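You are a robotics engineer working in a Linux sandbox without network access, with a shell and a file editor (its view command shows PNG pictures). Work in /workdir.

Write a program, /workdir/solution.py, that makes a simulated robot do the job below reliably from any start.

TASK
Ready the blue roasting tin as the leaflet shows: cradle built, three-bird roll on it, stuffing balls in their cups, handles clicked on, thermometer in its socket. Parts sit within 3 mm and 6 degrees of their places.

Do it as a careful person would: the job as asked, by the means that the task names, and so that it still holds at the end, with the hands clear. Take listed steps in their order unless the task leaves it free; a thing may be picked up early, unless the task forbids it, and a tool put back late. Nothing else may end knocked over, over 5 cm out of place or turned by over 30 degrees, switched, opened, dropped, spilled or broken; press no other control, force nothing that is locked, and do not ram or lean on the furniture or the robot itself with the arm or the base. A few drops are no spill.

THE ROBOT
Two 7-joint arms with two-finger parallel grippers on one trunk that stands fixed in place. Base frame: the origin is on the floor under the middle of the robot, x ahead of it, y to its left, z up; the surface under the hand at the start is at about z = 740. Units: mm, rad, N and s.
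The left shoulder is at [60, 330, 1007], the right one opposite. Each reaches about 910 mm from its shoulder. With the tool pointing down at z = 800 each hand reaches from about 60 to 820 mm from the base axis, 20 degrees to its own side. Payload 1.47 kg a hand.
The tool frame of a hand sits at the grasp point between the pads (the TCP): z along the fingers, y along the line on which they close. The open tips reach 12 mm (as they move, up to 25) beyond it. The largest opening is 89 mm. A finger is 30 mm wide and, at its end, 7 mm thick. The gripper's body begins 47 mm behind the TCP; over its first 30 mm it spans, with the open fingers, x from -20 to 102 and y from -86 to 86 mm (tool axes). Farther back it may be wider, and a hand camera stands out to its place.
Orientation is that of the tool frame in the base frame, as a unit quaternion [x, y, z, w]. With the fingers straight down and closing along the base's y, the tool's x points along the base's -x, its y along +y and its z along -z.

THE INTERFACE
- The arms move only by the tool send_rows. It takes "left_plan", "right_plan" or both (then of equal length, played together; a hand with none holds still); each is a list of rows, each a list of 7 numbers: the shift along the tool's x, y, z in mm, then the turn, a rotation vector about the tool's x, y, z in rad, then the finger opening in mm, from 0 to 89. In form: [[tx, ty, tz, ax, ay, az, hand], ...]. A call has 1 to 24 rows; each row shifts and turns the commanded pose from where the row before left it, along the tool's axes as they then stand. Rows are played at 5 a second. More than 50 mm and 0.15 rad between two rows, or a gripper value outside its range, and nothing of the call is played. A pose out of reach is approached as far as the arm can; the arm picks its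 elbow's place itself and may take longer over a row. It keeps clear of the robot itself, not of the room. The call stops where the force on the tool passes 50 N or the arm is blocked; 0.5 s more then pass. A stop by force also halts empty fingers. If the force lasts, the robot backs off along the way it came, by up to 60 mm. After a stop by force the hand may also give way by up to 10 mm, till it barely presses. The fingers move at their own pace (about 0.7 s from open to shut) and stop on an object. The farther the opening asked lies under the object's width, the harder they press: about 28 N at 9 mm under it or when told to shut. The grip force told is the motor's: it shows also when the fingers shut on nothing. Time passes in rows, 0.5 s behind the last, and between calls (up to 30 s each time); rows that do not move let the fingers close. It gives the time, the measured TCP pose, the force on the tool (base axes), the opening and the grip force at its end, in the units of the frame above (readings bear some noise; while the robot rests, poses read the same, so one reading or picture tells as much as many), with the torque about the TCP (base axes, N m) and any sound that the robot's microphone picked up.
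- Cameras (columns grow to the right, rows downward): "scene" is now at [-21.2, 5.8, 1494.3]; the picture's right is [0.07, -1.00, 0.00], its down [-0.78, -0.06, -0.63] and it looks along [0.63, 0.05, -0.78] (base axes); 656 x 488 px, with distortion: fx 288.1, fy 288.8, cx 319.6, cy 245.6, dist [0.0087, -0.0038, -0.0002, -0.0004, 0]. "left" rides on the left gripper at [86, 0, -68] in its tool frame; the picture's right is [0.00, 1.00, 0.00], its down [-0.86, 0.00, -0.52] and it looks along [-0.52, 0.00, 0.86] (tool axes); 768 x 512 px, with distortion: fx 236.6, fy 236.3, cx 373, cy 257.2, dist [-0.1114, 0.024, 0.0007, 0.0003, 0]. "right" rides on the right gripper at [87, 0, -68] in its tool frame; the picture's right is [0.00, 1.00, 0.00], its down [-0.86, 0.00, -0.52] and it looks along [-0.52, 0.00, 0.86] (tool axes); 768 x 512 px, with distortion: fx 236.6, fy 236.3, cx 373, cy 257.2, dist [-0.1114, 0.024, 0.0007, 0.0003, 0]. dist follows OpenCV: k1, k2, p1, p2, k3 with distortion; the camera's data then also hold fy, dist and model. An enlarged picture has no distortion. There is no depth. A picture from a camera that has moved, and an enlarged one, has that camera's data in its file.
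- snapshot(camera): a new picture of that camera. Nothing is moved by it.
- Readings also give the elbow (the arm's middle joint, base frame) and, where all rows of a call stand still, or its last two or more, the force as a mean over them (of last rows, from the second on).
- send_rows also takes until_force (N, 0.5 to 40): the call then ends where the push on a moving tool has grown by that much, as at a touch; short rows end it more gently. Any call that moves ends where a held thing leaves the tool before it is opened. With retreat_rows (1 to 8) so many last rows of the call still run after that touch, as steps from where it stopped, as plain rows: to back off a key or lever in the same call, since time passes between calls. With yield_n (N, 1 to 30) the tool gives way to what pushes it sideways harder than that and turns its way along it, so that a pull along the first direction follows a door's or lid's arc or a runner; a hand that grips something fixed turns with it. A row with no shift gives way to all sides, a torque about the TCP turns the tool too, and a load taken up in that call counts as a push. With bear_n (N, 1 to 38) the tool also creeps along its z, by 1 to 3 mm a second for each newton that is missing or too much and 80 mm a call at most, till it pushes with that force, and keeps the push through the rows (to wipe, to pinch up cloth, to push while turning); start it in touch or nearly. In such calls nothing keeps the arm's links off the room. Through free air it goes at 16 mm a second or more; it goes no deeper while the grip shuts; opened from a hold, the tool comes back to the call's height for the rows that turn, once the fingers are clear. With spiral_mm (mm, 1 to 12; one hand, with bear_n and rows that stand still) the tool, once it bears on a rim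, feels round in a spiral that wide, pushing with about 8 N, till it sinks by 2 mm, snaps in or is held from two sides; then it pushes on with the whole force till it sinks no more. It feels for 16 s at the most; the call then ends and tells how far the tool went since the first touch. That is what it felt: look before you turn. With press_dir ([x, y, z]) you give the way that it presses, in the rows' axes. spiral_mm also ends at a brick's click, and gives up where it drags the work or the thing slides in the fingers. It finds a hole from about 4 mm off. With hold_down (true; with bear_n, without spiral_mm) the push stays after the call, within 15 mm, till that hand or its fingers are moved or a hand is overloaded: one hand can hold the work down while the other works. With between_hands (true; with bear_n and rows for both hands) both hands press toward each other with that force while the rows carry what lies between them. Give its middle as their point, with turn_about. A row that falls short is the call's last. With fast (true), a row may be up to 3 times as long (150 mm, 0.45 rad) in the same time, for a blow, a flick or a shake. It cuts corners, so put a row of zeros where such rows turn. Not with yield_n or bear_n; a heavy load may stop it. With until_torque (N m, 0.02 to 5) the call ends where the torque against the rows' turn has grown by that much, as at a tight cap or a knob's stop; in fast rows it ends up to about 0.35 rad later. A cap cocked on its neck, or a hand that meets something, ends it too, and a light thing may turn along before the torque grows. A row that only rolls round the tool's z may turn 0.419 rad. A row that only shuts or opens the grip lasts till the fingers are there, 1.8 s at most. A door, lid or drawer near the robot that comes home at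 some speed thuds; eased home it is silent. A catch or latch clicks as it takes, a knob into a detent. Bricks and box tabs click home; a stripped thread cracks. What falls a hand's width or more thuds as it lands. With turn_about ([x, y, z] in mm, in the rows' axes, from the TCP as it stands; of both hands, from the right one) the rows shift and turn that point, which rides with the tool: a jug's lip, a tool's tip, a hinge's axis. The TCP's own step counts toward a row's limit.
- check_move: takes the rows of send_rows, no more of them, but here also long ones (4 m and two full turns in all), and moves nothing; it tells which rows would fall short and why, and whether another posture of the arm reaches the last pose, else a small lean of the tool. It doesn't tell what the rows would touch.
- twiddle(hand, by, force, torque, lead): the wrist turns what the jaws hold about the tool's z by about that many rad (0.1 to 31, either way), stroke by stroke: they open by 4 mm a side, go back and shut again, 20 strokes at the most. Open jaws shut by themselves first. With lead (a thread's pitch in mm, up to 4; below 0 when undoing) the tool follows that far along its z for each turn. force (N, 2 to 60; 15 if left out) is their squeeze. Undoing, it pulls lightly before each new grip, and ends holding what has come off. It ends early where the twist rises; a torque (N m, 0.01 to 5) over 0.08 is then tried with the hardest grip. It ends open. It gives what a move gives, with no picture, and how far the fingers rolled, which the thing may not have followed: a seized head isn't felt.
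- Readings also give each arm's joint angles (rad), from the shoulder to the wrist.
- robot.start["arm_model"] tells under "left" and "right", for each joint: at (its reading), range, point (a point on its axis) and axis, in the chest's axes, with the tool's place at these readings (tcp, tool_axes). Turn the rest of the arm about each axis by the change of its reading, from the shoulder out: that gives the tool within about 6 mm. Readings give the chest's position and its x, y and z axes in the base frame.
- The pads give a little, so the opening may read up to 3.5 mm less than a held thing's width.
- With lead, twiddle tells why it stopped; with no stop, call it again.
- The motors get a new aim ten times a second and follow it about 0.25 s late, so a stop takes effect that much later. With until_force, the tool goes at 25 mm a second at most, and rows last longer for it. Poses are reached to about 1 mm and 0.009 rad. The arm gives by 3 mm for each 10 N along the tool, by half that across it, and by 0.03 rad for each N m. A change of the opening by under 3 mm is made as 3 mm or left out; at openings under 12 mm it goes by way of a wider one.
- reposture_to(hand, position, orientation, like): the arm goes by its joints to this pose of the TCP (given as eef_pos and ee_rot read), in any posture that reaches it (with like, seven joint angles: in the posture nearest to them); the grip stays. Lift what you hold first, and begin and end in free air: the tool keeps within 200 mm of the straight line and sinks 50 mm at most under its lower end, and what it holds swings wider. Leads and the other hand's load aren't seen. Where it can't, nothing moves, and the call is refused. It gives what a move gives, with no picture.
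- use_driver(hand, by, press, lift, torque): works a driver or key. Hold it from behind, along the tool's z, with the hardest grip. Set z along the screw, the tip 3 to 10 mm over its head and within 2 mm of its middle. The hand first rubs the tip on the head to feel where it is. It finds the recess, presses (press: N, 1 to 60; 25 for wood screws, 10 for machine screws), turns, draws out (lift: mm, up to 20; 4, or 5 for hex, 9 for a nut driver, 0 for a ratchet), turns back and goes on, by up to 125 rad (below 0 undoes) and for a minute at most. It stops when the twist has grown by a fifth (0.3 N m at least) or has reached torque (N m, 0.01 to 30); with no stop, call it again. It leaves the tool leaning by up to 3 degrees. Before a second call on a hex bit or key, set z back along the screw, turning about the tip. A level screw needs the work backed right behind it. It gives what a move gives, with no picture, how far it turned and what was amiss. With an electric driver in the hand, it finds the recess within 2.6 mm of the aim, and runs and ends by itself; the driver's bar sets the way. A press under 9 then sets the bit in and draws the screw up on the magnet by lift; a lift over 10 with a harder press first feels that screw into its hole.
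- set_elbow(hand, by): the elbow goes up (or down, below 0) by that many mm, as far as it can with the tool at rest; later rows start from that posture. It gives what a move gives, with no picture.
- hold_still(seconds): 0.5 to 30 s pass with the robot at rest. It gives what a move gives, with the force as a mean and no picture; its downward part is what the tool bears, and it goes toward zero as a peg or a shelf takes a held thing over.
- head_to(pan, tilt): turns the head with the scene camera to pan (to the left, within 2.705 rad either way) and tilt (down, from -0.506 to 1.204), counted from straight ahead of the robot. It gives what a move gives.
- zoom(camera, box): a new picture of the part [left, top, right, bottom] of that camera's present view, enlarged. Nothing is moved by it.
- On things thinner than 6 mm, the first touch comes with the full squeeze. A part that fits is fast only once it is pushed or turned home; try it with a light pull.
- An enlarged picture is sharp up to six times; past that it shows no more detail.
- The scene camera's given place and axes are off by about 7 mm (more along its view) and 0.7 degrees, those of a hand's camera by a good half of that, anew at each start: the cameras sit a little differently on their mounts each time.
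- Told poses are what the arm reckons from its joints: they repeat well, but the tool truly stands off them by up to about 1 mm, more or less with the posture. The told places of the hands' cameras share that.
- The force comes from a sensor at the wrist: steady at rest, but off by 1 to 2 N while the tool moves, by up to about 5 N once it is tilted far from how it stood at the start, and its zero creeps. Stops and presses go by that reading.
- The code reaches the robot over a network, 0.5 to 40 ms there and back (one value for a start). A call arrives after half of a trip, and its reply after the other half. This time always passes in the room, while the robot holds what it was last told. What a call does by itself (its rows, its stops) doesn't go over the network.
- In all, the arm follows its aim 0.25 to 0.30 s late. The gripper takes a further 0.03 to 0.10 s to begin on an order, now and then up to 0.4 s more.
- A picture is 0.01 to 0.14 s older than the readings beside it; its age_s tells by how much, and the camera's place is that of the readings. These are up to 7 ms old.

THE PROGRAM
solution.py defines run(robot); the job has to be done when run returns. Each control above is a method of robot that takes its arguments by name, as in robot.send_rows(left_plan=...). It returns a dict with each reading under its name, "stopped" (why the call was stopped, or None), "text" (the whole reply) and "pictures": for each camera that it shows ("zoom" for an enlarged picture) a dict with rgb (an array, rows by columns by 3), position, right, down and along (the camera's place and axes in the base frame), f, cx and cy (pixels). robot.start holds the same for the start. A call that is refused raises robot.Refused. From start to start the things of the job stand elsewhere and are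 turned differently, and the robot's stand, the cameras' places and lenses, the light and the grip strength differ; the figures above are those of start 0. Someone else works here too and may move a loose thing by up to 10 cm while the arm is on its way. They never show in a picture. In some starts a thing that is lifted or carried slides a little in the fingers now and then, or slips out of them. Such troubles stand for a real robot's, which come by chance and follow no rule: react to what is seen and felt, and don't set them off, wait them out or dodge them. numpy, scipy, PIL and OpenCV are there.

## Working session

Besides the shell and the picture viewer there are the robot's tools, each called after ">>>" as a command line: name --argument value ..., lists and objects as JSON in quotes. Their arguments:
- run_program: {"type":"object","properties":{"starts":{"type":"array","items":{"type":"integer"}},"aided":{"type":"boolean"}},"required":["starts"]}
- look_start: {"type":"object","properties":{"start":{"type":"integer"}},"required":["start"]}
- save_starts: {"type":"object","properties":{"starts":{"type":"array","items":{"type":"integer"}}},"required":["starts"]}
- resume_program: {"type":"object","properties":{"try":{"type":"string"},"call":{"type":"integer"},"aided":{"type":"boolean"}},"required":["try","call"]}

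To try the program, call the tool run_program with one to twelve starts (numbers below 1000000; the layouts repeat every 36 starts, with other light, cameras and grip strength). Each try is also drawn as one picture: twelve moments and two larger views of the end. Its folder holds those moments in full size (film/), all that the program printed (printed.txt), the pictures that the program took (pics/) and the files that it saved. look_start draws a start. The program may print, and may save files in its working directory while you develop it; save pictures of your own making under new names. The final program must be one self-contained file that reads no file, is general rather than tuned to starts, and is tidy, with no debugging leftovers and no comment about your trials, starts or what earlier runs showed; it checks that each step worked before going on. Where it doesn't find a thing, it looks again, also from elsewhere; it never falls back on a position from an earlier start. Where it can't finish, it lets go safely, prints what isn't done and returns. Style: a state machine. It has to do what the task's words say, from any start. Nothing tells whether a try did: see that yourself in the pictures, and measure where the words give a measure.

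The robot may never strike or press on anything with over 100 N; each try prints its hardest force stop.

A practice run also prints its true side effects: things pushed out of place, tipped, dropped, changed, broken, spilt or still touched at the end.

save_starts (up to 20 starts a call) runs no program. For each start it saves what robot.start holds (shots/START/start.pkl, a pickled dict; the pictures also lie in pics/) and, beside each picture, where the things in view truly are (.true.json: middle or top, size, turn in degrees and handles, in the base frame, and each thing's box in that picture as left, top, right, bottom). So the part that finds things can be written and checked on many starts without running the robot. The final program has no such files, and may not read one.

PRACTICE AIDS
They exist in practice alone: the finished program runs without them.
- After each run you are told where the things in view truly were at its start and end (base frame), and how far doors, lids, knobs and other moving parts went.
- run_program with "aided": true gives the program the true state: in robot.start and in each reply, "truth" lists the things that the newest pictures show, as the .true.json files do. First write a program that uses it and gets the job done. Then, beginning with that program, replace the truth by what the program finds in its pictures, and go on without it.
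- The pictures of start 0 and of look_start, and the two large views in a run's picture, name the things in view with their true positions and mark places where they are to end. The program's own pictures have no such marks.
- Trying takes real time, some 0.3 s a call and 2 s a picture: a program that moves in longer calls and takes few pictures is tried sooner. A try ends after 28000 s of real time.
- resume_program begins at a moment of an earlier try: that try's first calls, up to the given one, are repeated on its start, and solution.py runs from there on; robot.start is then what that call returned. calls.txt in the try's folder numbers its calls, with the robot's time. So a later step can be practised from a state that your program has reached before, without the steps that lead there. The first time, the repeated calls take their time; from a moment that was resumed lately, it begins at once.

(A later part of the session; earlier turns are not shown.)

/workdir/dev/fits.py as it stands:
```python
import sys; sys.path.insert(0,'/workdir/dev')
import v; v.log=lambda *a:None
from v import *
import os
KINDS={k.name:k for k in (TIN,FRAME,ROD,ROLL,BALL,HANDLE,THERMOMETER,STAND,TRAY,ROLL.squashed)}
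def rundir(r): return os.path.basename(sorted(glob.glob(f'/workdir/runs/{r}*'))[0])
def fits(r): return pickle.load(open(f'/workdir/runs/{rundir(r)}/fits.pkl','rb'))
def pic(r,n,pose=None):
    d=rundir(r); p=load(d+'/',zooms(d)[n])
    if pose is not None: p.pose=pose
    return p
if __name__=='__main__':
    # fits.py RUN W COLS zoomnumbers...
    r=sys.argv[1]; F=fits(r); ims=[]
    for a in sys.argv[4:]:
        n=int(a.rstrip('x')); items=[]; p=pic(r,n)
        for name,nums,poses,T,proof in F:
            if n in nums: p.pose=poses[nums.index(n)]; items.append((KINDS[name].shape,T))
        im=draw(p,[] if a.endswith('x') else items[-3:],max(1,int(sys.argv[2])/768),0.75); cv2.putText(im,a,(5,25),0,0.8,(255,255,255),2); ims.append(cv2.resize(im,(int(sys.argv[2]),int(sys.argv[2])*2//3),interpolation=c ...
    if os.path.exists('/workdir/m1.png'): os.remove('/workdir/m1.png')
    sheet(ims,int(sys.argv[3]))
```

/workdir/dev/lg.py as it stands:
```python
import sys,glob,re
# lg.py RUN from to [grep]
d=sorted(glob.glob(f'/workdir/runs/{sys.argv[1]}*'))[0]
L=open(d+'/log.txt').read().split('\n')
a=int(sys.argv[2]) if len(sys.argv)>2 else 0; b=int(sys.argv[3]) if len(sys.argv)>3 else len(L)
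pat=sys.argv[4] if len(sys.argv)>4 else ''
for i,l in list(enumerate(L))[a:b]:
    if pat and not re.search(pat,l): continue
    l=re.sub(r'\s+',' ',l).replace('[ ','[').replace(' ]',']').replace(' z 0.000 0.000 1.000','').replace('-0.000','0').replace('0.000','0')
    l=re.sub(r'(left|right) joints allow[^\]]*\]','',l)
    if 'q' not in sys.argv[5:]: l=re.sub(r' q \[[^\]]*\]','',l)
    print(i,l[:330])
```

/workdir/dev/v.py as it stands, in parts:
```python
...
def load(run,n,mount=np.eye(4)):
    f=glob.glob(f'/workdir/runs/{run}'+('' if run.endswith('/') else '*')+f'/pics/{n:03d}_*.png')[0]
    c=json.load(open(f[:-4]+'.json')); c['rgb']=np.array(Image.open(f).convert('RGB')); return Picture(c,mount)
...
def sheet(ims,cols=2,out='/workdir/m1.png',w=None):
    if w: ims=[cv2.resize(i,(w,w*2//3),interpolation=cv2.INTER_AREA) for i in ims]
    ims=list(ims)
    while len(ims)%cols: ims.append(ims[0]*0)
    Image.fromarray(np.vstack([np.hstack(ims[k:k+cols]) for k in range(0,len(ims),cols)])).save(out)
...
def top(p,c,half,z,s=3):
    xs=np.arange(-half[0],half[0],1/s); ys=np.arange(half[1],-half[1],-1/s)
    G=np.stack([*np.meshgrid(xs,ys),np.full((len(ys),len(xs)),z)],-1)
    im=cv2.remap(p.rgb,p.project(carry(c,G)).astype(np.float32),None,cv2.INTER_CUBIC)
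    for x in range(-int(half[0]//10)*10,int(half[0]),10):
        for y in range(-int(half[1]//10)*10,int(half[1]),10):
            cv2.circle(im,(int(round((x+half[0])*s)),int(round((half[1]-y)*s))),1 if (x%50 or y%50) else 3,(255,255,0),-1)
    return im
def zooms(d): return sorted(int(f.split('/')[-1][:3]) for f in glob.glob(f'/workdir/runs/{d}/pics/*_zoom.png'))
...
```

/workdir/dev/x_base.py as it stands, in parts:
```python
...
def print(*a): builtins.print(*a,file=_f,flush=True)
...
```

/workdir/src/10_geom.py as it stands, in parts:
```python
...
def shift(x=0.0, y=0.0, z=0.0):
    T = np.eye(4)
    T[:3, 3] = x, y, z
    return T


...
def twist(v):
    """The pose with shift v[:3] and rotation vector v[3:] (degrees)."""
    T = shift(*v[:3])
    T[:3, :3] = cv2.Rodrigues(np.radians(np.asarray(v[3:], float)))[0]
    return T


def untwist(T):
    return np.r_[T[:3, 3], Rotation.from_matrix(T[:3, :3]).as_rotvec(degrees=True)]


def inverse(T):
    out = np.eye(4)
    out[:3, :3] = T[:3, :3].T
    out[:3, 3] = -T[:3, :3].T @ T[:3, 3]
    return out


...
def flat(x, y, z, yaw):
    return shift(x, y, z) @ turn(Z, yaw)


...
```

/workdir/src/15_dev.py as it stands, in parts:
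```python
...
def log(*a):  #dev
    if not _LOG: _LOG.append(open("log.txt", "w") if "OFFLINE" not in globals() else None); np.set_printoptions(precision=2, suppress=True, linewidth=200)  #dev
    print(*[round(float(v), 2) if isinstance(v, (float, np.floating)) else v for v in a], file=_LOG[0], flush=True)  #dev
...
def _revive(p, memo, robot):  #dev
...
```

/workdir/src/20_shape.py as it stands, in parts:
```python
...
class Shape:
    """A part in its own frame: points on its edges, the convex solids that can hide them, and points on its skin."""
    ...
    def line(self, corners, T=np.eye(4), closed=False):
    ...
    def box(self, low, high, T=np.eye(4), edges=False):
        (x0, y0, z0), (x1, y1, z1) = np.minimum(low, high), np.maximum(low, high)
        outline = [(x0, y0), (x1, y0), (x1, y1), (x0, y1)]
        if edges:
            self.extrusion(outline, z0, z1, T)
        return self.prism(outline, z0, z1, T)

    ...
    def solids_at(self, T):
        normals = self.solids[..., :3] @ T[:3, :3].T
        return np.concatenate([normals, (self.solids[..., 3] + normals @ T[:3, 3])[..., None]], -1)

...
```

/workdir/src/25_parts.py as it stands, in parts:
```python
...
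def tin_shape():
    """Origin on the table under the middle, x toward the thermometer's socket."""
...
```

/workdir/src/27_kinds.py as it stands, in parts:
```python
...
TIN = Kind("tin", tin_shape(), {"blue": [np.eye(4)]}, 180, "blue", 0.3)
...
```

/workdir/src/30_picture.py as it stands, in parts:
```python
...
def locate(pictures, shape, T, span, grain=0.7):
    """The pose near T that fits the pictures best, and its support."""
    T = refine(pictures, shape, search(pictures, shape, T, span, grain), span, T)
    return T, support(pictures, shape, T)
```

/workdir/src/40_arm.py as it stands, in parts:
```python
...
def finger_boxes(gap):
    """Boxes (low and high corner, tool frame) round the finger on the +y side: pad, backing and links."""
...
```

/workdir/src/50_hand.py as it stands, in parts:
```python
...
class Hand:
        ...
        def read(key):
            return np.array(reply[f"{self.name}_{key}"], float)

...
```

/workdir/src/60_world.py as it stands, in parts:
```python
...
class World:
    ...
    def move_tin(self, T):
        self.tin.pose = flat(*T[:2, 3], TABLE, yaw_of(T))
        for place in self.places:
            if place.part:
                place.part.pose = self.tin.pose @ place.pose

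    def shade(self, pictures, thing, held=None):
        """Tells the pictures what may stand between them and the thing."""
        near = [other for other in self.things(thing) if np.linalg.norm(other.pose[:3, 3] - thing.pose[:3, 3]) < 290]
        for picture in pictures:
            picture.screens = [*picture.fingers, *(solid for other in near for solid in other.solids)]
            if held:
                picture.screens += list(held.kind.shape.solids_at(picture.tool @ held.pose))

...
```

```bash
cd /workdir && python3 dev/lg.py 015 77 1400 'move |placed|seat |SLID|SETB|fit tin|fit handle|fit thermo|in hand' | cut -c1-170 | awk '/move right handle|move left handle/{f=1} f||/move |placed|seat h|SLID/' 
```

```text
79 move left ball (474.5 -63.7 773.9 yaw -105.0 z -0.045 -0.168 -0.985) -> (743.9 26.9 777.9 yaw -0.1 z 0.174 0 -0.985) True
135 seat height 1.25
149 placed ball [-0.65 -0.73 0. 0. 0. 0.]
152 move right ball (619.5 -174.0 778.7 yaw 15.0 z 0.031 0.152 -0.988) -> (748.9 -41.5 778.7 yaw -7.8 z 0.087 0.129 -0.988) True
206 seat height 4.05
220 placed ball [1.27 -0.81 0. 0. 0. 0.]
223 move left ball (453.9 -189.8 774.8 yaw -60.0 z 0.061 -0.106 -0.993) -> (746.8 94.9 778.8 yaw 0.5 z 0.122 0.001 -0.993) True
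277 seat height 1.18
291 placed ball [-0.19 -0.03 0. 0. 0. 0.]
294 move left ball (433.9 -275.5 774.9 yaw -60.0 z 0.035 -0.060 -0.998) -> (747.9 158.4 778.9 yaw 0.3 z 0.070 0 -0.998) True
346 seat height 0.34
360 placed ball [0.29 4.48 -0.01 0. 0. 0.]
363 move right ball (603.5 -287.5 778.9 yaw 15.0 z 0 0 -1.000) -> (577.3 22.9 778.9 yaw 1.2 z 0 0 -1.000) True
391 SLID [-2.35 -0.62 2.03 0. 0. -0.]
401 SLID [-1.11 0.01 1.66 0. 0. 0.]
411 SLID [-1.9 0.01 1.82 -0. 0. 0.]
421 SLID [-3.47 0.49 3.48 -0. 0. 0.]
444 seat height -1.44
458 placed ball [-1.56 0.54 -0. 0. 0. 0.]
461 move right ball (508.4 -318.8 774.9 yaw 0.0 z 0 0 -1.000) -> (579.8 -39.4 778.9 yaw 0.1 z 0 0 -1.000) True
513 seat height 3.18
527 placed ball [1.4 -0.63 0. 0. 0. 0.]
530 move right ball (585.8 -344.8 778.9 yaw 0.0 z 0 0 -1.000) -> (581.4 93.1 778.9 yaw -0.5 z 0 0 -1.000) True
584 seat height 3.77
598 placed ball [1.57 -0.41 0. 0. 0. 0.]
601 move right ball (846.1 -226.9 774.9 yaw 0.0 z 0.391 0 -0.921) -> (574.0 158.7 778.9 yaw 8.3 z 0.387 0.056 -0.921) True
629 SLID [1.06 0.17 -0.9 -0. -0. -0.]
647 seat height 1.01
659 move left ball (470.3 0.2 775.9 yaw -44.9 z 0.001 0.005 -1.000) -> (577.9 159.3 778.9 yaw 0.3 z 0 0 -1.000) True
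711 seat height 2.35
725 placed ball [-1.64 -2.19 0. 0. 0. 0.]
728 move left handle (583.6 369.8 772.1 yaw 2.1 z 0.174 0.006 -0.985) -> (660.6 -36.4 851.3 yaw -0.0 z 0.174 0 -0.985) True
736  fit handle (587.9 370.0 748.4 yaw 2.1 z 0.001 0.001 1.000) moved [-0.05 -0.03 0.92 -0.04 0.06 0.07] proof 0.87
746  fit handle (588.0 370.0 748.7 yaw 2.2 z 0.003 0.005 1.000) moved [-0.01 -0.78 0.31 0.03 0.22 0.18] proof 0.82
747  in hand [0.27 0.81 -0.83 0.07 0.09 -0.18]
752  fit handle (587.7 370.7 797.2 yaw 2.1 z 0.010 0.006 1.000) moved [-0.02 0. -0.69 0. 0.41 0.] proof 0.79
753  in hand [0.31 0.81 -0.16 0.06 -0.32 -0.18]
754  fit handle (587.7 370.7 797.2 yaw 2.1 z 0.010 0.006 1.000) moved [-0.02 0. -0.76 0. 0.39 -0.] proof 0.79
755  in hand [0.28 0.81 -0.09 0.06 -0.3 -0.18]
762  fit tin (663.6 62.0 736.3 yaw -89.4 z 0 0.003 1.000) moved [-3.39 -1.42 -3.69 0.03 -0.15 0.65] proof 0.66
764  fit handle (665.0 -36.0 879.2 yaw -0.1 z 0.014 0.006 1.000) moved [0.14 0. 2.27 0. 0.28 0.] proof 0.75
765  in hand [0.91 0.81 -3.04 0.06 -0.19 -0.18]
766  fit handle (665.0 -36.0 879.7 yaw -0.1 z 0.016 0.006 1.000) moved [0.14 -0. 2.81 -0. 0.4 0.] proof 0.75
767  in hand [1.07 0.81 -3.58 0.06 -0.31 -0.18]
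773 seat error [0.19 -0.1 -0.25 -0.16 -0.2 0.27]
776 seat height 16.17
781 seat height 14.67
793  fit tin (663.4 62.2 736.2 yaw -89.7 z -0.005 0.002 1.000) moved [-0.23 -0.15 -3.79 0.26 -0.1 -0.36] proof 0.64
794  fit handle (664.9 -35.1 829.8 yaw -0.2 z -0.018 -0.001 1.000) moved [1.03 -2.25 3.07 0.08 -1.02 -0.51] proof 0.85
795 placed handle [1.03 -2.25 3.07 0.08 -1.02 -0.51]
798 move left handle (502.5 418.2 771.6 yaw 15.6 z -0.069 0.249 -0.966) -> (464.3 56.8 771.6 yaw -60.0 z 0.224 0.129 -0.966) False
808  fit handle (500.8 424.2 748.1 yaw 15.6 z -0.003 0 1.000) moved [-0.09 -0.27 0.65 -0.05 -0.16 0.08] proof 0.82
818  fit handle (499.8 426.4 748.0 yaw 15.4 z 0.059 -0.247 0.967) moved [-0.59 -0.21 -0.64 -0.01 -0.4 0.17] proof 0.57
819  in hand [-0.05 6.6 1.88 14.82 0.68 -0.26]
824  fit handle (499.3 426.8 796.4 yaw 15.0 z 0.039 -0.252 0.967) moved [-0.13 0. -2.08 -0. -1.21 -0.] proof 0.63
825  in hand [-0.66 6.61 3.96 14.82 1.88 -0.42]
826  fit handle (499.3 426.9 796.1 yaw 14.9 z 0.030 -0.255 0.967) moved [-0.12 0. -2.45 -0. -1.73 0.] proof 0.64
827  in hand [-0.87 6.61 4.34 14.82 2.4 -0.49]
834  fit handle (469.3 61.2 794.9 yaw -59.9 z 0 0.013 1.000) moved [-0.06 -0. -1.59 0. -0.33 -0.] proof 0.64
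835  in hand [-0.22 6.61 3.46 14.82 1.01 -0.31]
836  fit handle (469.2 61.2 794.6 yaw -59.9 z -0.004 0.020 1.000) moved [-0.08 0. -1.86 -0. -0.79 0.] proof 0.63
837  in hand [-0.44 6.61 3.74 14.82 1.46 -0.37]
851 seat error [-0.79 0.67 0. -0.3 -0.15 0.16]
854 seat height 2.8
866 move left handle (469.3 60.1 775.3 yaw -60.1 z -0.002 -0.002 -1.000) -> (663.0 157.2 851.7 yaw 0.3 z 0 0 -1.000) True
874  fit handle (468.6 60.3 748.6 yaw -59.9 z 0.005 0.007 1.000) moved [-0.47 -0.47 -1.75 -0.25 -0.15 0.24] proof 0.92
884  fit handle (469.0 60.8 748.6 yaw -60.0 z 0.004 0.012 1.000) moved [0.41 -0.8 0.32 0.03 -0.27 0.08] proof 0.8
885  in hand [0.62 0.81 -0.67 0.03 0.44 -0.08]
890  fit handle (468.4 60.7 798.2 yaw -60.0 z -0.005 0.027 1.000) moved [-0.12 0. -0.73 -0. -0.99 -0.] proof 0.74
891  in hand [0.07 0.81 0.07 0.03 1.43 -0.08]
892  fit handle (468.4 60.7 798.1 yaw -60.0 z -0.007 0.029 1.000) moved [-0.12 -0. -0.87 -0. -1.12 -0.] proof 0.74
893  in hand [0.02 0.81 0.22 0.03 1.56 -0.08]
900  fit tin (664.9 58.0 739.8 yaw -89.9 z 0.001 0.001 1.000) moved [4.22 1.49 -0.21 -0.03 -0.06 -0.12] proof 0.65
902  fit handle (663.6 157.5 876.3 yaw 0.1 z -0.023 0.002 1.000) moved [0.21 0. -0.12 -0. -1.13 -0.] proof 0.73
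903  in hand [0.33 0.81 -0.53 0.03 1.58 -0.08]
904  fit handle (663.6 157.5 876.2 yaw 0.1 z -0.025 0.002 1.000) moved [0.22 0. -0.22 -0. -1.25 -0.] proof 0.74
905  in hand [0.3 0.81 -0.44 0.03 1.69 -0.08]
919 seat error [0.09 -0.4 0.24 0.06 -0.14 0.03]
922 seat height 13.16
927 seat height 11.36
939  fit tin (665.3 57.8 739.7 yaw -89.9 z 0 0.001 1.000) moved [0.19 0.42 -0.32 -0.02 -0.07 0.] proof 0.66
940  fit handle (667.9 153.5 834.2 yaw -0.5 z -0.025 -0.001 1.000) moved [2.79 0.74 7.51 0.08 -1.4 -0.6] proof 0.66
941 placed handle [2.79 0.74 7.51 0.08 -1.4 -0.6]
944 move left thermometer (814.2 98.2 787.1 yaw 4.1 z 0.499 0.035 -0.866) -> (402.6 -124.2 791.3 yaw -60.0 z 0.229 0.132 -0.965) False
953  fit thermometer (829.3 97.4 758.6 yaw -89.6 z 0.057 0.998 -0.012) moved [0.75 0.92 -1.87 7.33 0.7 0.] proof 0.52
965 SETBACK the fingers missed the thermometer
```

View /workdir/runs/015_start0/film.png

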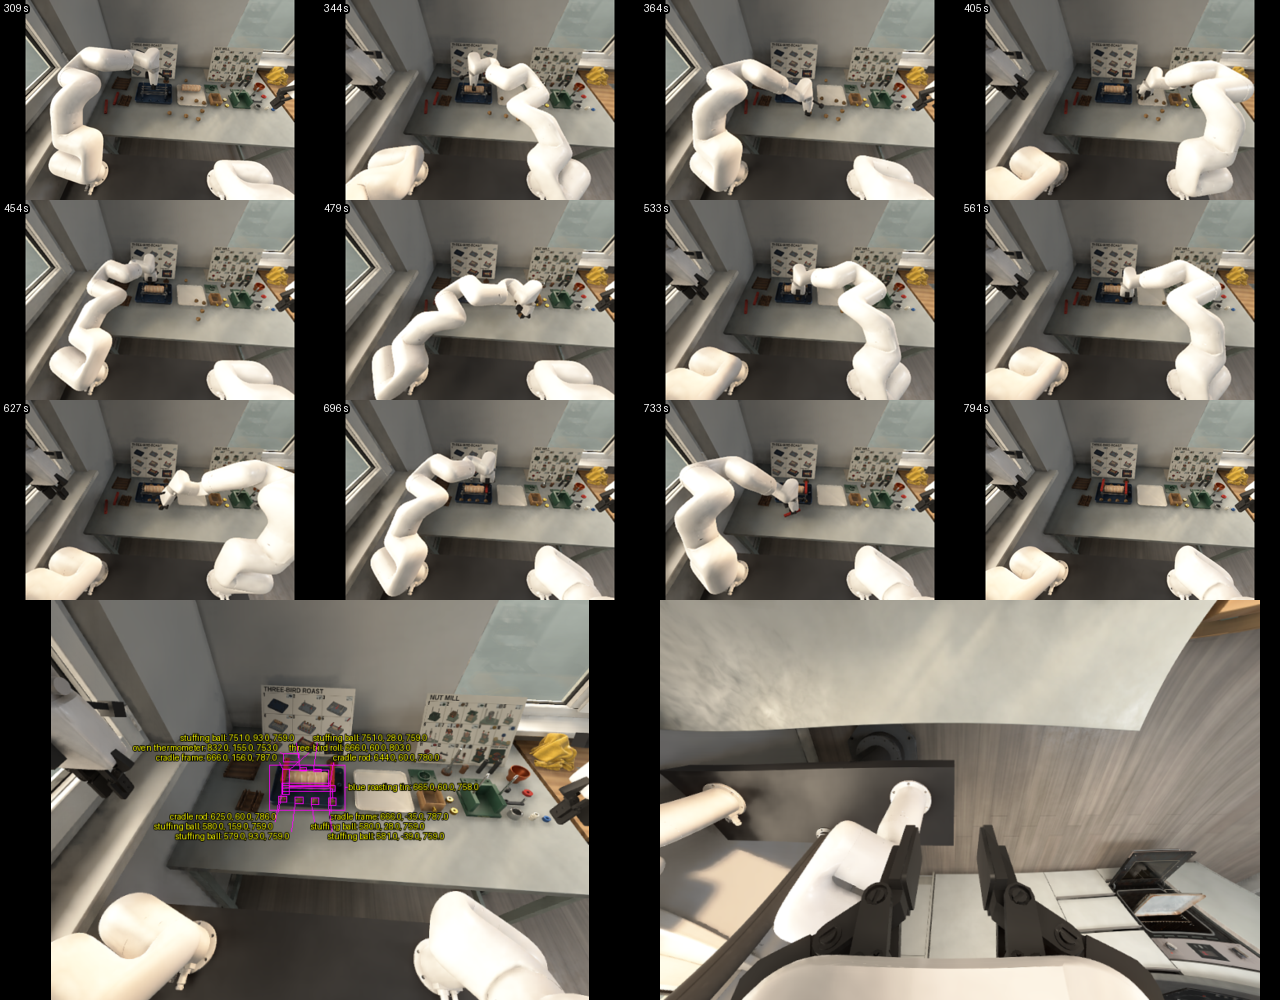

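```bash
cd /workdir && python3 dev/lg.py 015 757 797 | grep -v play | cut -c1-260; python3 dev/lg.py 015 895 970 'zoom|t 7[6-9]|t 75[4-9]' | cut -c1-250
```

```text
757 == CARRY
758 checkpoint 44 call 483
760  l t 686.3 [660.6 -36.5 900.6] e [0.01 0.07 0.18 -0.36 -0.29 0.17] F [-0.7 1.4 0.6] M [-0.19 -0.1 -0.06] gap 18.1 25.6 
761  zoom 87 [43, 82, 459, 360]
762  fit tin (663.6 62.0 736.3 yaw -89.4 z 0 0.003 1.000) moved [-3.39 -1.42 -3.69 0.03 -0.15 0.65] proof 0.66
763  zoom 88 [130, 135, 593, 443]
764  fit handle (665.0 -36.0 879.2 yaw -0.1 z 0.014 0.006 1.000) moved [0.14 0. 2.27 0. 0.28 0.] proof 0.75
765  in hand [0.91 0.81 -3.04 0.06 -0.19 -0.18]
766  fit handle (665.0 -36.0 879.7 yaw -0.1 z 0.016 0.006 1.000) moved [0.14 -0. 2.81 -0. 0.4 0.] proof 0.75
767  in hand [1.07 0.81 -3.58 0.06 -0.31 -0.18]
768  slid? [0.76 0.75 0.75]
769 == SEAT
770 checkpoint 45 call 486
772  l t 688.4 [660.3 -32.7 863.6] e [0.19 -0.1 -0.25 -0.16 -0.2 0.27] F [-0.4 1.3 1.1] M [-0.2 -0.07 -0.06] gap 18.1 26.4 
773 seat error [0.19 -0.1 -0.25 -0.16 -0.2 0.27]
775  l t 690.4 [660.4 -33.4 863.5] e [3.22 0.65 -17.38 -0.39 -0.08 0.25] F [-0.4 1.6 1.8] M [-0.19 -0.06 -0.05] gap 18.1 26.6 stopped in row 7 (left hand): the force on the tool changed by as much as was asked; the c 
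776 seat height 16.17
778  l t 695.7 [662. -38. 863.] e [4.94 5.27 -18.22 -1.19 0.14 0.19] F [-6. 2. 22.] M [-0.25 0.18 -0.18] gap 18.1 26.0 
780  l t 698.9 [662.2 -39.7 862.] e [6.69 7. -27.42 -1.28 0.83 -0.17] F [-11.5 3.6 32.2] M [-0.23 0.12 0.01] gap 18.1 26.7 
781 seat height 14.67
782 == RELEASE
783 checkpoint 46 call 490
785  l t 701.2 [662. -40.3 862.] e [6.49 7.59 -27.45 -1.29 0.83 -0.05] F [-0.1 2.1 1.1] M [-0.21 -0.05 -0.07] gap 19.1 0.1 
787  l t 702.8 [657.4 -33.3 857.9] e [-4.94 -6.84 27.18 0.33 -0.74 0.16] F [-0.3 1.2 1.1] M [-0.23 -0.06 -0.07] gap 19.1 0.1 
789  l t 704.5 [649.9 -32.8 902.5] e [0.2 -0.14 0.73 0.22 -0.49 0.11] F [-0.5 1.7 1.] M [-0.24 -0.08 -0.07] gap 19.1 0.0 
790 == CHECK
791  zoom 89 [43, 71, 459, 348]
792  zoom 90 [187, 124, 542, 361]
793  fit tin (663.4 62.2 736.2 yaw -89.7 z -0.005 0.002 1.000) moved [-0.23 -0.15 -3.79 0.26 -0.1 -0.36] proof 0.64
794  fit handle (664.9 -35.1 829.8 yaw -0.2 z -0.018 -0.001 1.000) moved [1.03 -2.25 3.07 0.08 -1.02 -0.51] proof 0.85
795 placed handle [1.03 -2.25 3.07 0.08 -1.02 -0.51]
796 == CHOOSE
899  zoom 100 [257, 43, 702, 340]
901  zoom 101 [145, 136, 574, 422]
912  l t 754.4 [664.4 152.5 867.3] e [-0.02 1.07 -0.26 0.06 -0.14 0.03] F [-0.8 1.2 0.3] M [-0.18 -0.15 -0.03] gap 18.1 24.5 
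914  l t 755.4 [664.5 153.5 866.9] e [0.07 0.45 0.17 0.06 -0.14 0.03] F [-0.8 1.2 0.4] M [-0.17 -0.14 -0.02] gap 18.1 24.0 
916  l t 756.3 [664.5 153.5 866.8] e [0.14 0.12 0.27 0.06 -0.14 0.03] F [-0.8 1.3 0.4] M [-0.18 -0.15 -0.02] gap 18.1 24.1 
918  l t 757.3 [664.5 153.5 866.8] e [0.22 -0.2 0.27 0.06 -0.14 0.03] F [-0.8 1.2 0.4] M [-0.16 -0.14 -0.03] gap 18.1 23.9 
921  l t 759.3 [664.7 152.6 864.2] e [0.36 0.72 -14.66 0.06 -0.02 0.03] F [-0.9 1.1 1.7] M [-0.15 -0.15 -0.02] gap 18.1 24.0 stopped in row 7 (left hand): the force on the tool changed by as much as was asked; the c 
924  l t 764.6 [666.5 150.9 863.6] e [2.14 2.43 -18.22 -0.17 0.43 0.03] F [-8.4 1.8 26.3] M [-0.08 0.19 -0.02] gap 18.1 23.9 
926  l t 767.2 [667.5 150. 862.4] e [3.12 3.34 -24.86 -0.17 0.89 0.15] F [-11.4 2. 34.5] M [-0.08 0.09 0.04] gap 18.1 24.6 
931  l t 769.3 [667.6 150.4 862.5] e [3.22 2.94 -24.97 -0.17 0.89 0.15] F [-0.4 0.5 1.4] M [-0.17 -0.1 -0.02] gap 20.8 3.6 
933  l t 770.8 [664.2 153. 861.5] e [-3.27 -2.49 25. 0.24 -0.5 -0.03] F [-0.8 1.1 0.9] M [-0.16 -0.15 -0.02] gap 19.1 0.0 
935  l t 772.6 [664.7 152.9 906.6] e [0.49 0.1 0.89 0.24 -0.49 -0.03] F [-0.6 1.2 0.8] M [-0.16 -0.12 -0.03] gap 19.1 0.0 
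937  zoom 102 [263, 44, 702, 337]
938  zoom 103 [201, 129, 530, 348]
947  l t 776.9 [782. 50.7 845.5] e [-1.51 0.12 1.65 0.22 -0.53 0.08] F [-0.4 2.1 1.3] M [-0.29 -0.01 -0.17] gap 23.9 0.0 
948  l t 777.7 [781.9 50.8 845.5] e [-0.75 -0.05 0.69 0.21 -0.5 0.08] F [-0.3 2.2 1.] M [-0.29 0. -0.18] gap 23.9 0.1 
949  zoom 104 [232, 164, 447, 307]
951  l t 779.5 [779.3 95.4 846.7] e [-0.51 0.34 0.85 0.22 -0.53 0.08] F [-0.3 2.1 1.4] M [-0.29 0.02 -0.17] gap 23.9 0.0 
952  zoom 105 [306, 165, 520, 307]
956  l t 783.1 [796.7 100.2 813.5] e [-0.88 -0.25 0.06 0.24 -0.71 0.05] F [-0.3 1.9 1.3] M [-0.25 0.02 -0.15] gap 23.9 0.0 
958  l t 785.0 [813.2 99.6 785.3] e [-0.71 -0.94 0.73 0.36 -0.24 0.09] F [-0.6 2.1 1.5] M [-0.27 -0.01 -0.17] gap 23.9 0.1 
960  l t 786.0 [813. 99.4 784.8] e [-1.13 -0.74 1.07 0.36 -0.24 0.09] F [-0.4 1.9 1.4] M [-0.25 0.01 -0.15] gap 2.3 0.1 
962  l t 786.9 [813. 99.4 784.8] e [-0.66 -0.43 0.62 0.36 -0.24 0.09] F [-0.6 2. 1.3] M [-0.25 -0.01 -0.16] gap 24.4 0.0 
964  l t 788.9 [778.3 101.7 846.3] e [-0.44 -0.3 0.42 0.36 -0.24 0.09] F [-0.5 2.3 1.3] M [-0.29 0.01 -0.18] gap 24.4 0.2 
```

```bash
cd /workdir && python3 dev/lg.py 015 0 6 | cut -c1-100; ls runs/015_start0/pics | grep -c zoom.png; grep -c zoom runs/015_start0/log.txt; ls runs/015_start0/pics | head -3;  python3 - <<'E'
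import re
s=open('/workdir/dev/fits.py').read()
s=s.replace("d=rundir(r); p=load(d+'/',zooms(d)[n])","d=rundir(r); z=zooms(d); own=len(re.findall(r'^ +zoom \\d+ ',open(f'/workdir/runs/{d}/log.txt').read(),re.M)); p=load(d+'/',z[len(z)-own+n])").replace('import os','import os,re')
open('/workdir/dev/fits.py','w').write(s)
E
python3 dev/fits.py 015 740 2 87 89 100 102
```

```text
0  l t 309.1 [623.3 60.3 877.4] e [0.13 -0. -0.9 -0.07 0.25 -0.1] F [-0.3 0.6 0.6] M [-0.09 -0.05 -0
1  r t 309.1 [261. -449.7 1169.5] e [0.94 -0.32 0.45 -0.11 0.11 -0.11] F [0.9 0.2 0.2] M [-0.04 0.13
2 == CHOOSE
3 checkpoint 0 call 212
4 move right roll (735.2 -254.5 786.0 yaw 89.6 z 0 0 -1.000) -> (663.3 59.7 817.7 yaw 90.2 z 0.087 0
5 == AIM
107
106
244_zoom.json
244_zoom.png
247_zoom.json
```

View /workdir/m1.png

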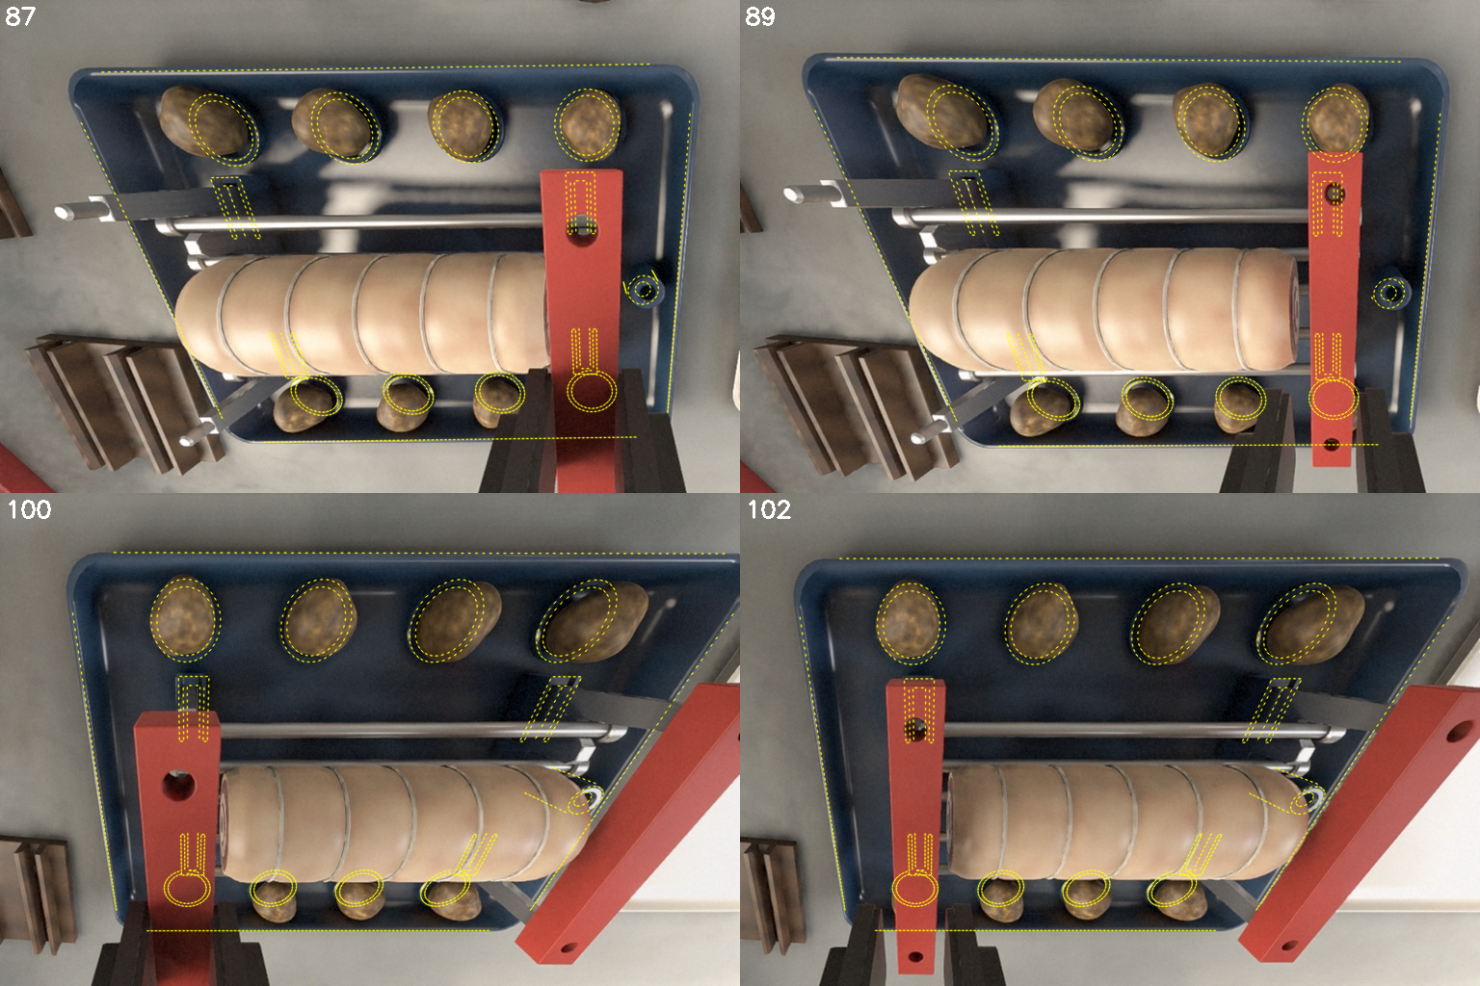

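```bash
cd /workdir && python3 dev/fits.py 015 740 2 104 105; python3 dev/lg.py 011 0 200 'thermo|stand'; grep -o 'oven thermometer[^;]*' runs/015_start0/*.txt | head
```

```text
69 stand brown [0.73, 0.35]
70  found stand (835.6 -40.4 740.0 yaw 0.0)
71  in view thermometer (835.6 -40.4 808.0 yaw 0.0) 0.08
90 thermometer corners [0.42, 0.27, 0.18, 0.2, 0.28]
91  found thermometer (830.1 99.3 759.4 yaw 95.5 z -0.071 0.997 0)
```

View /workdir/m1.png

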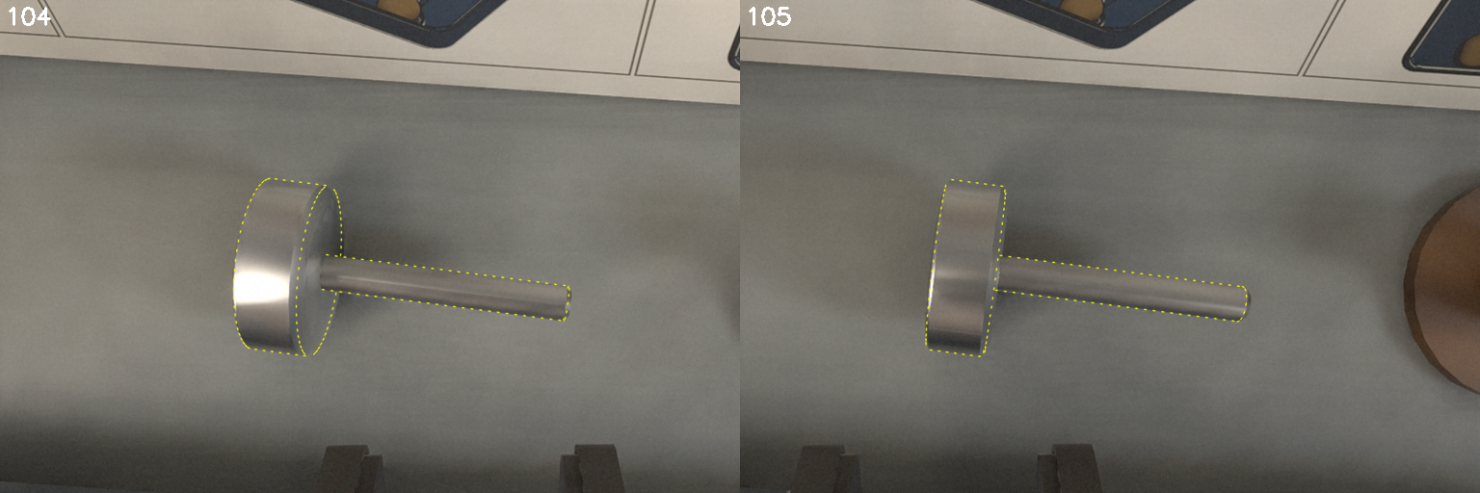

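```bash
cd /workdir && ls runs/015_start0/film runs/015_start0/pics | tail -32 | tr '\n' ' '; tail -22 runs/015_start0/calls.txt | tr '\n' ';'; python3 - <<'E'
from PIL import Image
import glob
fs=sorted(glob.glob('/workdir/runs/015_start0/film/*.png'))
print([(f.split('/')[-1],Image.open(f).size) for f in fs])
ims=[Image.open(f).convert('RGB').crop((230,140,400,260)).resize((680,480),Image.BICUBIC) for f in (fs[7],fs[11])]
m=Image.new('RGB',(1360,480)); [m.paste(i,(680*k,0)) for k,i in enumerate(ims)]; m.save('/workdir/m1.png')
E
```

```text
542_zoom.json 542_zoom.png 545_zoom.json 545_zoom.png 548_zoom.json 548_zoom.png 552_zoom.json 552_zoom.png 554_zoom.json 554_zoom.png 556_zoom.json 556_zoom.png 568_zoom.json 568_zoom.png 570_zoom.json 570_zoom.png 574_zoom.json 574_zoom.png 576_zoom.json 576_zoom.png 578_zoom.json 578_zoom.png 579_zoom.json 579_zoom.png 592_zoom.json 592_zoom.png 593_zoom.json 593_zoom.png 596_zoom.json 596_zoom.png 598_zoom.json 598_zoom.png 534 755.4 s send_rows;535 756.3 s send_rows;536 757.3 s send_rows;537 759.3 s send_rows;538 764.6 s send_rows;539 767.2 s send_rows;540 769.3 s send_rows;541 770.8 s send_rows;542 772.6 s send_rows;543 772.6 s zoom;544 772.7 s zoom;545 776.9 s send_rows;546 777.7 s set_elbow;547 777.7 s zoom;548 779.5 s send_rows;549 779.5 s zoom;550 783.1 s send_rows;551 785.0 s send_rows;552 786.0 s send_rows;553 786.9 s send_rows;554 788.9 s send_rows;555 793.7 s send_rows;[('00_309s.png', (640, 400)), ('01_344s.png', (640, 400)), ('02_364s.png', (640, 400)), ('03_405s.png', (640, 400)), ('04_454s.png', (640, 400)), ('05_479s.png', (640, 400)), ('06_533s.png', (640, 400)), ('07_561s.png', (640, 400)), ('08_627s.png', (640, 400)), ('09_696s.png', (640, 400)), ('10_733s.png', (640, 400)), ('11_794s.png', (640, 400))]
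```

View /workdir/m1.png

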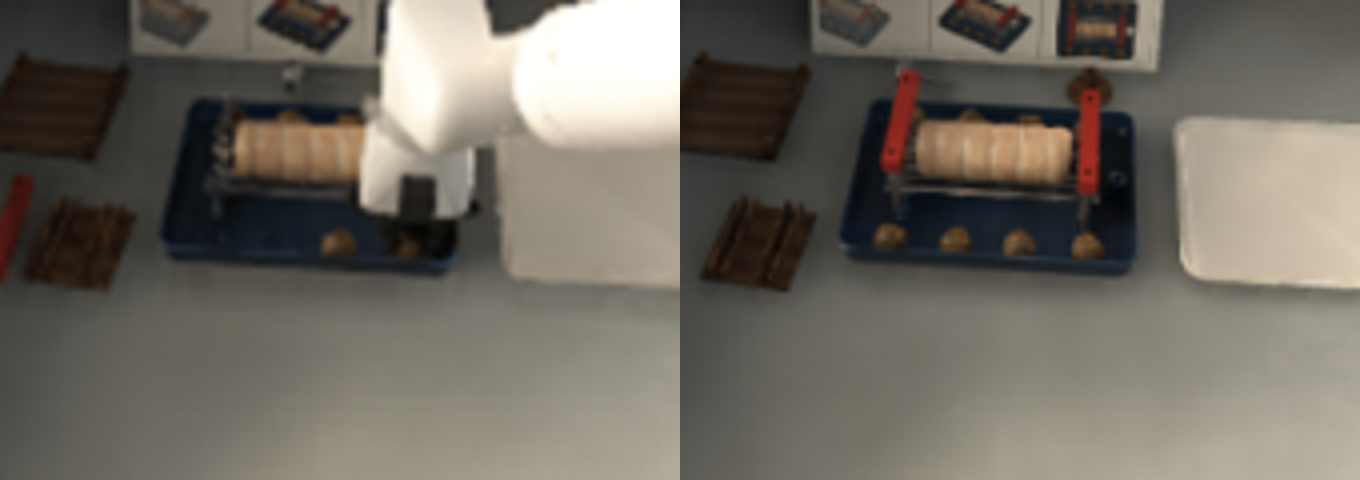

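```bash
cd /workdir && cat > dev/tinset.py <<'E'
import sys; sys.path.insert(0,'/workdir/dev')
from fits import *
class R: start={}
def state(r,n): return v._revive(pickle.load(open(f'/workdir/runs/{rundir(r)}/state{n:03d}.pkl','rb'))[2],{},R)
def tinset(r,truth):
    L=open(f'/workdir/runs/{rundir(r)}/log.txt').read().split('\n'); F=[f for f in fits(r) if f[0]=='tin']; k=-1; out=[]; cp=None; st=''
    for l in L:
        if l.startswith('== '): st=l[3:]
        if l.startswith('checkpoint'): cp=int(l.split()[1])
        m=re.match(r' +([lr]) t .* gap ([\d.]+)',l)
        if m: side,gap=m.group(1),float(m.group(2))
        if l.startswith('  fit tin'):
            k+=1
            if st not in('CARRY','CHECK'): continue
            job=state(r,cp+(st=='CHECK')); h=[h for h in job.hands if h.name[0]==side][0]
            p=pic(r,F[k][1][0],F[k][2][0]); p.tool=p.told@inverse(h.camera_on_tool)
            fingers=Shape(mesh=100.0)
            for (low,high),s in itertools.product(finger_boxes(gap),(1,-1)): fingers.box(low*[1,s,1],high*[1,s,1])
            p.fingers=list(fingers.solids_at(p.tool)); job.world.move_tin(truth)
            job.world.shade([p],job.world.tin,job.held if st=='CARRY' else None); p.number=F[k][1][0]; p.fields={}
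            out.append((r,side,st,len(job.world.placed),p.number,p.pose,p.screens,[(t.kind.name,t.pose) for t in job.world.placed]))
    return out
if __name__=='__main__':
    T=flat(665,60,740,-90)
    S=tinset('011',T)+tinset('015',T); pickle.dump(S,open('/workdir/dev/tinset.pkl','wb')); print(len(S))
E
python3 dev/tinset.py
cat > /tmp/t.py <<'E'
import sys; sys.path.insert(0,'/workdir/dev')
from fits import *
S=pickle.load(open('/workdir/dev/tinset.pkl','rb')); T0=flat(665,60,740,-90)
inner=tin_shape()
for k in (1,-1): inner.line([(-130,k*107,28.85),(130,k*107,28.85)]).line([(k*147,-90,28.85),(k*147,90,28.85)])
for r,side,st,n,num,pose,screens,placed in S:
    p=pic(r,num,pose); p.screens=screens; row=''
    for sh,span in ((TIN.shape,[5,5,2.5,.4,.4,1.7]),(TIN.shape,[5,5,1,.2,.2,1.7]),(inner,[5,5,1,.2,.2,1.7])):
        T,pr=locate([p],sh,T0@twist([1.5,-1,0,0,0,0.3]),span); e=untwist(inverse(T0)@T)
        row+=' | %5.1f %5.1f %5.1f y%5.2f p%.2f'%(*e[:3],e[5],pr)
    print(r,side,st[:2],n,num,row)
E
time python3 /tmp/t.py
```

```text
40
011 l CA 0 25  |   0.3  -0.9   0.2 y 0.18 p0.74 |   0.4  -1.0   0.2 y 0.19 p0.74 |   0.3  -0.9   0.1 y 0.18 p0.77
011 l CH 1 27  |   0.1  -0.6   0.3 y 0.14 p0.72 |   0.2  -0.7   0.4 y 0.17 p0.70 |   0.1  -0.7   0.3 y 0.19 p0.73
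011 l CA 1 33  |   0.3   0.3   0.8 y 0.16 p0.72 |   0.3   0.3   0.8 y 0.16 p0.72 |   0.3   0.3   0.9 y 0.17 p0.73
011 l CH 2 35  |   0.5  -0.1   0.8 y 0.18 p0.72 |   0.6  -0.1   0.7 y 0.18 p0.72 |   0.7  -0.1   0.6 y 0.19 p0.73
011 l CA 2 41  |   0.2  -0.4   0.7 y 0.15 p0.71 |   0.2  -0.4   0.8 y 0.17 p0.71 |   0.2  -0.5   0.7 y 0.20 p0.74
011 l CH 3 43  |   0.3  -0.3   0.7 y 0.14 p0.71 |   0.3  -0.3   0.7 y 0.14 p0.71 |   0.2  -0.4   0.6 y 0.19 p0.74
011 l CA 3 49  |   0.4  -0.4   0.7 y 0.11 p0.72 |   0.4  -0.4   0.7 y 0.11 p0.71 |   0.4  -0.5   0.5 y 0.15 p0.74
011 l CA 3 51  |   0.5  -0.3   0.7 y 0.12 p0.72 |   0.5  -0.3   0.7 y 0.13 p0.71 |   0.5  -0.4   0.6 y 0.17 p0.74
011 l CH 4 53  |   0.5  -0.5   0.4 y 0.22 p0.73 |   0.5  -0.3   0.7 y 0.16 p0.72 |   0.5  -0.4   0.6 y 0.19 p0.75
011 l CA 4 59  |   0.4  -0.4   0.5 y 0.20 p0.72 |   0.4  -0.4   0.5 y 0.20 p0.72 |   0.4  -0.5   0.4 y 0.22 p0.75
011 l CH 5 61  |   0.3  -0.4   0.6 y 0.20 p0.74 |   0.3  -0.4   0.6 y 0.18 p0.74 |   0.3  -0.4   0.5 y 0.21 p0.76
011 l CA 5 67  |   0.6  -0.6   0.8 y 0.11 p0.68 |   0.7  -0.5   0.9 y 0.09 p0.67 |   0.6  -0.6   0.8 y 0.13 p0.71
011 l CH 6 69  |   0.7  -0.5   0.5 y 0.12 p0.68 |   0.7  -0.4   0.5 y 0.10 p0.68 |   0.7  -0.5   0.3 y 0.13 p0.71
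011 l CA 6 75  |   0.2  -0.4   0.8 y 0.22 p0.73 |   0.1  -0.5   0.8 y 0.22 p0.73 |   0.1  -0.5   0.6 y 0.24 p0.75
011 l CH 7 77  |   0.3  -0.5   0.9 y 0.21 p0.72 |   0.2  -0.5   0.9 y 0.22 p0.72 |   0.2  -0.5   0.8 y 0.24 p0.75
015 r CA 7 4  |   0.2   0.2  -0.3 y-0.08 p0.76 |   0.2   0.3  -0.3 y-0.08 p0.76 |   0.2   0.3  -0.5 y-0.07 p0.78
015 r CH 8 6  |   0.0   0.6  -0.3 y-0.05 p0.72 |   0.0   0.6  -0.3 y-0.05 p0.73 |   0.2   0.7  -0.5 y 0.01 p0.74
015 l CA 8 12  |   1.4  -1.9  -0.7 y 0.66 p0.66 |   0.6  -1.0  -0.0 y 0.19 p0.64 |   0.6  -1.1   0.0 y 0.23 p0.66
015 l CH 9 14  |   0.3  -0.3   0.4 y 0.14 p0.65 |   0.4  -0.3   0.3 y 0.13 p0.65 |   0.5  -1.5  -0.4 y 0.07 p0.71
015 r CA 9 20  |  -2.2  -1.2  -2.4 y 0.49 p0.66 |   1.0  -0.4  -0.3 y 0.60 p0.63 |   0.3  -0.2  -0.3 y 0.32 p0.68
015 r CH 10 22  |  -1.8  -1.8  -2.0 y-0.00 p0.65 |  -1.6  -1.8  -1.6 y 0.03 p0.64 |  -0.5  -0.8  -0.1 y-0.17 p0.65
015 l CA 10 28  |   0.8  -0.6   0.0 y 0.35 p0.64 |   1.1  -0.6   0.2 y 0.32 p0.63 |   0.4  -0.6   0.8 y 0.06 p0.65
015 l CH 11 30  |   1.1  -0.9  -0.5 y 0.35 p0.63 |   1.5  -0.8  -0.3 y 0.31 p0.62 |   0.7  -1.0   0.4 y 0.12 p0.67
015 l CA 11 36  |   0.9  -0.2   0.6 y 0.20 p0.62 |   0.9  -0.1   0.7 y 0.16 p0.62 |   0.9  -0.2   0.7 y 0.10 p0.62
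015 l CH 12 38  |   3.4  -3.1   1.2 y 0.78 p0.57 |   4.6  -3.5   0.3 y 0.81 p0.57 |   1.4  -1.0   0.8 y 0.42 p0.59
015 r CA 12 44  |   0.1   0.1  -0.1 y 0.13 p0.73 |   0.0   0.1  -0.1 y 0.14 p0.73 |  -0.0   0.2  -0.2 y 0.07 p0.78
015 r CA 12 46  |  -0.0   0.2  -0.2 y 0.14 p0.71 |  -0.1   0.2  -0.2 y 0.16 p0.71 |  -0.2   0.3  -0.4 y 0.07 p0.76
015 r CA 12 48  |   0.5   0.3  -0.3 y 0.05 p0.67 |   0.4   0.3  -0.2 y 0.07 p0.67 |   0.3   0.3  -0.4 y-0.02 p0.73
015 r CA 12 50  |   0.2   0.2  -0.2 y 0.09 p0.71 |   0.1   0.2  -0.2 y 0.13 p0.71 |  -0.0   0.1  -0.4 y 0.03 p0.76
015 r CH 13 52  |   0.3   0.3  -0.8 y 0.15 p0.68 |   0.3   0.3  -0.8 y 0.14 p0.68 |  -0.1   0.2  -0.3 y 0.07 p0.71
015 r CA 13 58  |   0.7   1.9  -1.4 y-0.32 p0.71 |   0.6   2.3  -1.0 y-0.31 p0.69 |   0.1   0.4  -0.4 y-0.00 p0.72
015 r CH 14 60  |   0.5   1.8  -1.6 y-0.45 p0.72 |   0.6   2.1  -0.9 y-0.51 p0.69 |  -0.1   0.4  -0.2 y 0.06 p0.73
015 r CA 14 66  |  -0.0  -0.5  -1.4 y 0.28 p0.77 |   0.4  -0.2  -0.9 y 0.13 p0.76 |   0.4  -0.2  -1.0 y 0.20 p0.79
015 r CH 15 68  |   0.4  -0.0  -1.0 y 0.19 p0.70 |   0.7   0.1  -0.8 y 0.06 p0.68 |   0.6  -0.0  -0.9 y 0.15 p0.74
015 l CA 15 79  |  -0.3  -0.4   0.1 y 0.27 p0.74 |  -0.3  -0.4  -0.0 y 0.26 p0.74 |  -0.2  -0.4   0.0 y 0.18 p0.79
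015 l CH 16 81  |  -0.2   0.4   0.4 y 0.17 p0.70 |   1.5   0.0  -0.2 y-0.02 p0.69 |  -0.2  -0.1   0.1 y 0.20 p0.77
015 l CA 16 87  |  -1.9  -1.4  -3.6 y 0.66 p0.65 |   0.8  -1.1  -1.1 y 0.16 p0.63 |   0.6  -1.2  -1.0 y 0.21 p0.68
015 l CH 17 89  |  -2.2  -1.6  -3.8 y 0.25 p0.65 |   0.8  -0.6  -0.8 y 0.19 p0.59 |   0.5  -0.8  -0.6 y 0.22 p0.65
015 l CA 17 100  |   3.4  -0.1  -0.7 y 0.13 p0.63 |   2.1  -0.1  -0.1 y 0.15 p0.64 |   0.8  -0.1   0.3 y 0.16 p0.69
015 l CH 18 102  |   2.3   0.3  -0.2 y 0.17 p0.64 |   2.3   0.3  -0.2 y 0.17 p0.64 |   2.2   0.3  -0.1 y 0.24 p0.69
real	0m23.190s
user	0m22.823s
sys	0m0.524s
```

```bash
cd /workdir && cat > /tmp/t.py <<'E'
import sys; sys.path.insert(0,'/workdir/dev')
from fits import *
S=pickle.load(open('/workdir/dev/tinset.pkl','rb')); T0=flat(665,60,740,-90)
ims=[]
for i,(cx,cy) in ((0,(-135,95)),(2,(135,95)),(15,(-135,95)),(15,(135,95)),(38,(-135,95)),(36,(135,95))):
    r,side,st,n,num,pose,screens,placed=S[i]
    p=pic(r,num,pose); p.screens=screens
    inner=tin_shape()
    for k in (1,-1): inner.line([(-130,k*107,28.85),(130,k*107,28.85)]).line([(k*147,-90,28.85),(k*147,90,28.85)])
    T,_=locate([p],inner,T0,[5,5,1,.2,.2,1.7])
    im=top(p,T@shift(cx+5*np.sign(cx),cy+5),(20,20),28.85,12)
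    ims.append((255*(im/255.)**0.6).astype(np.uint8))
sheet(ims,3)
E
python3 /tmp/t.py
```

```text
(no output)
```

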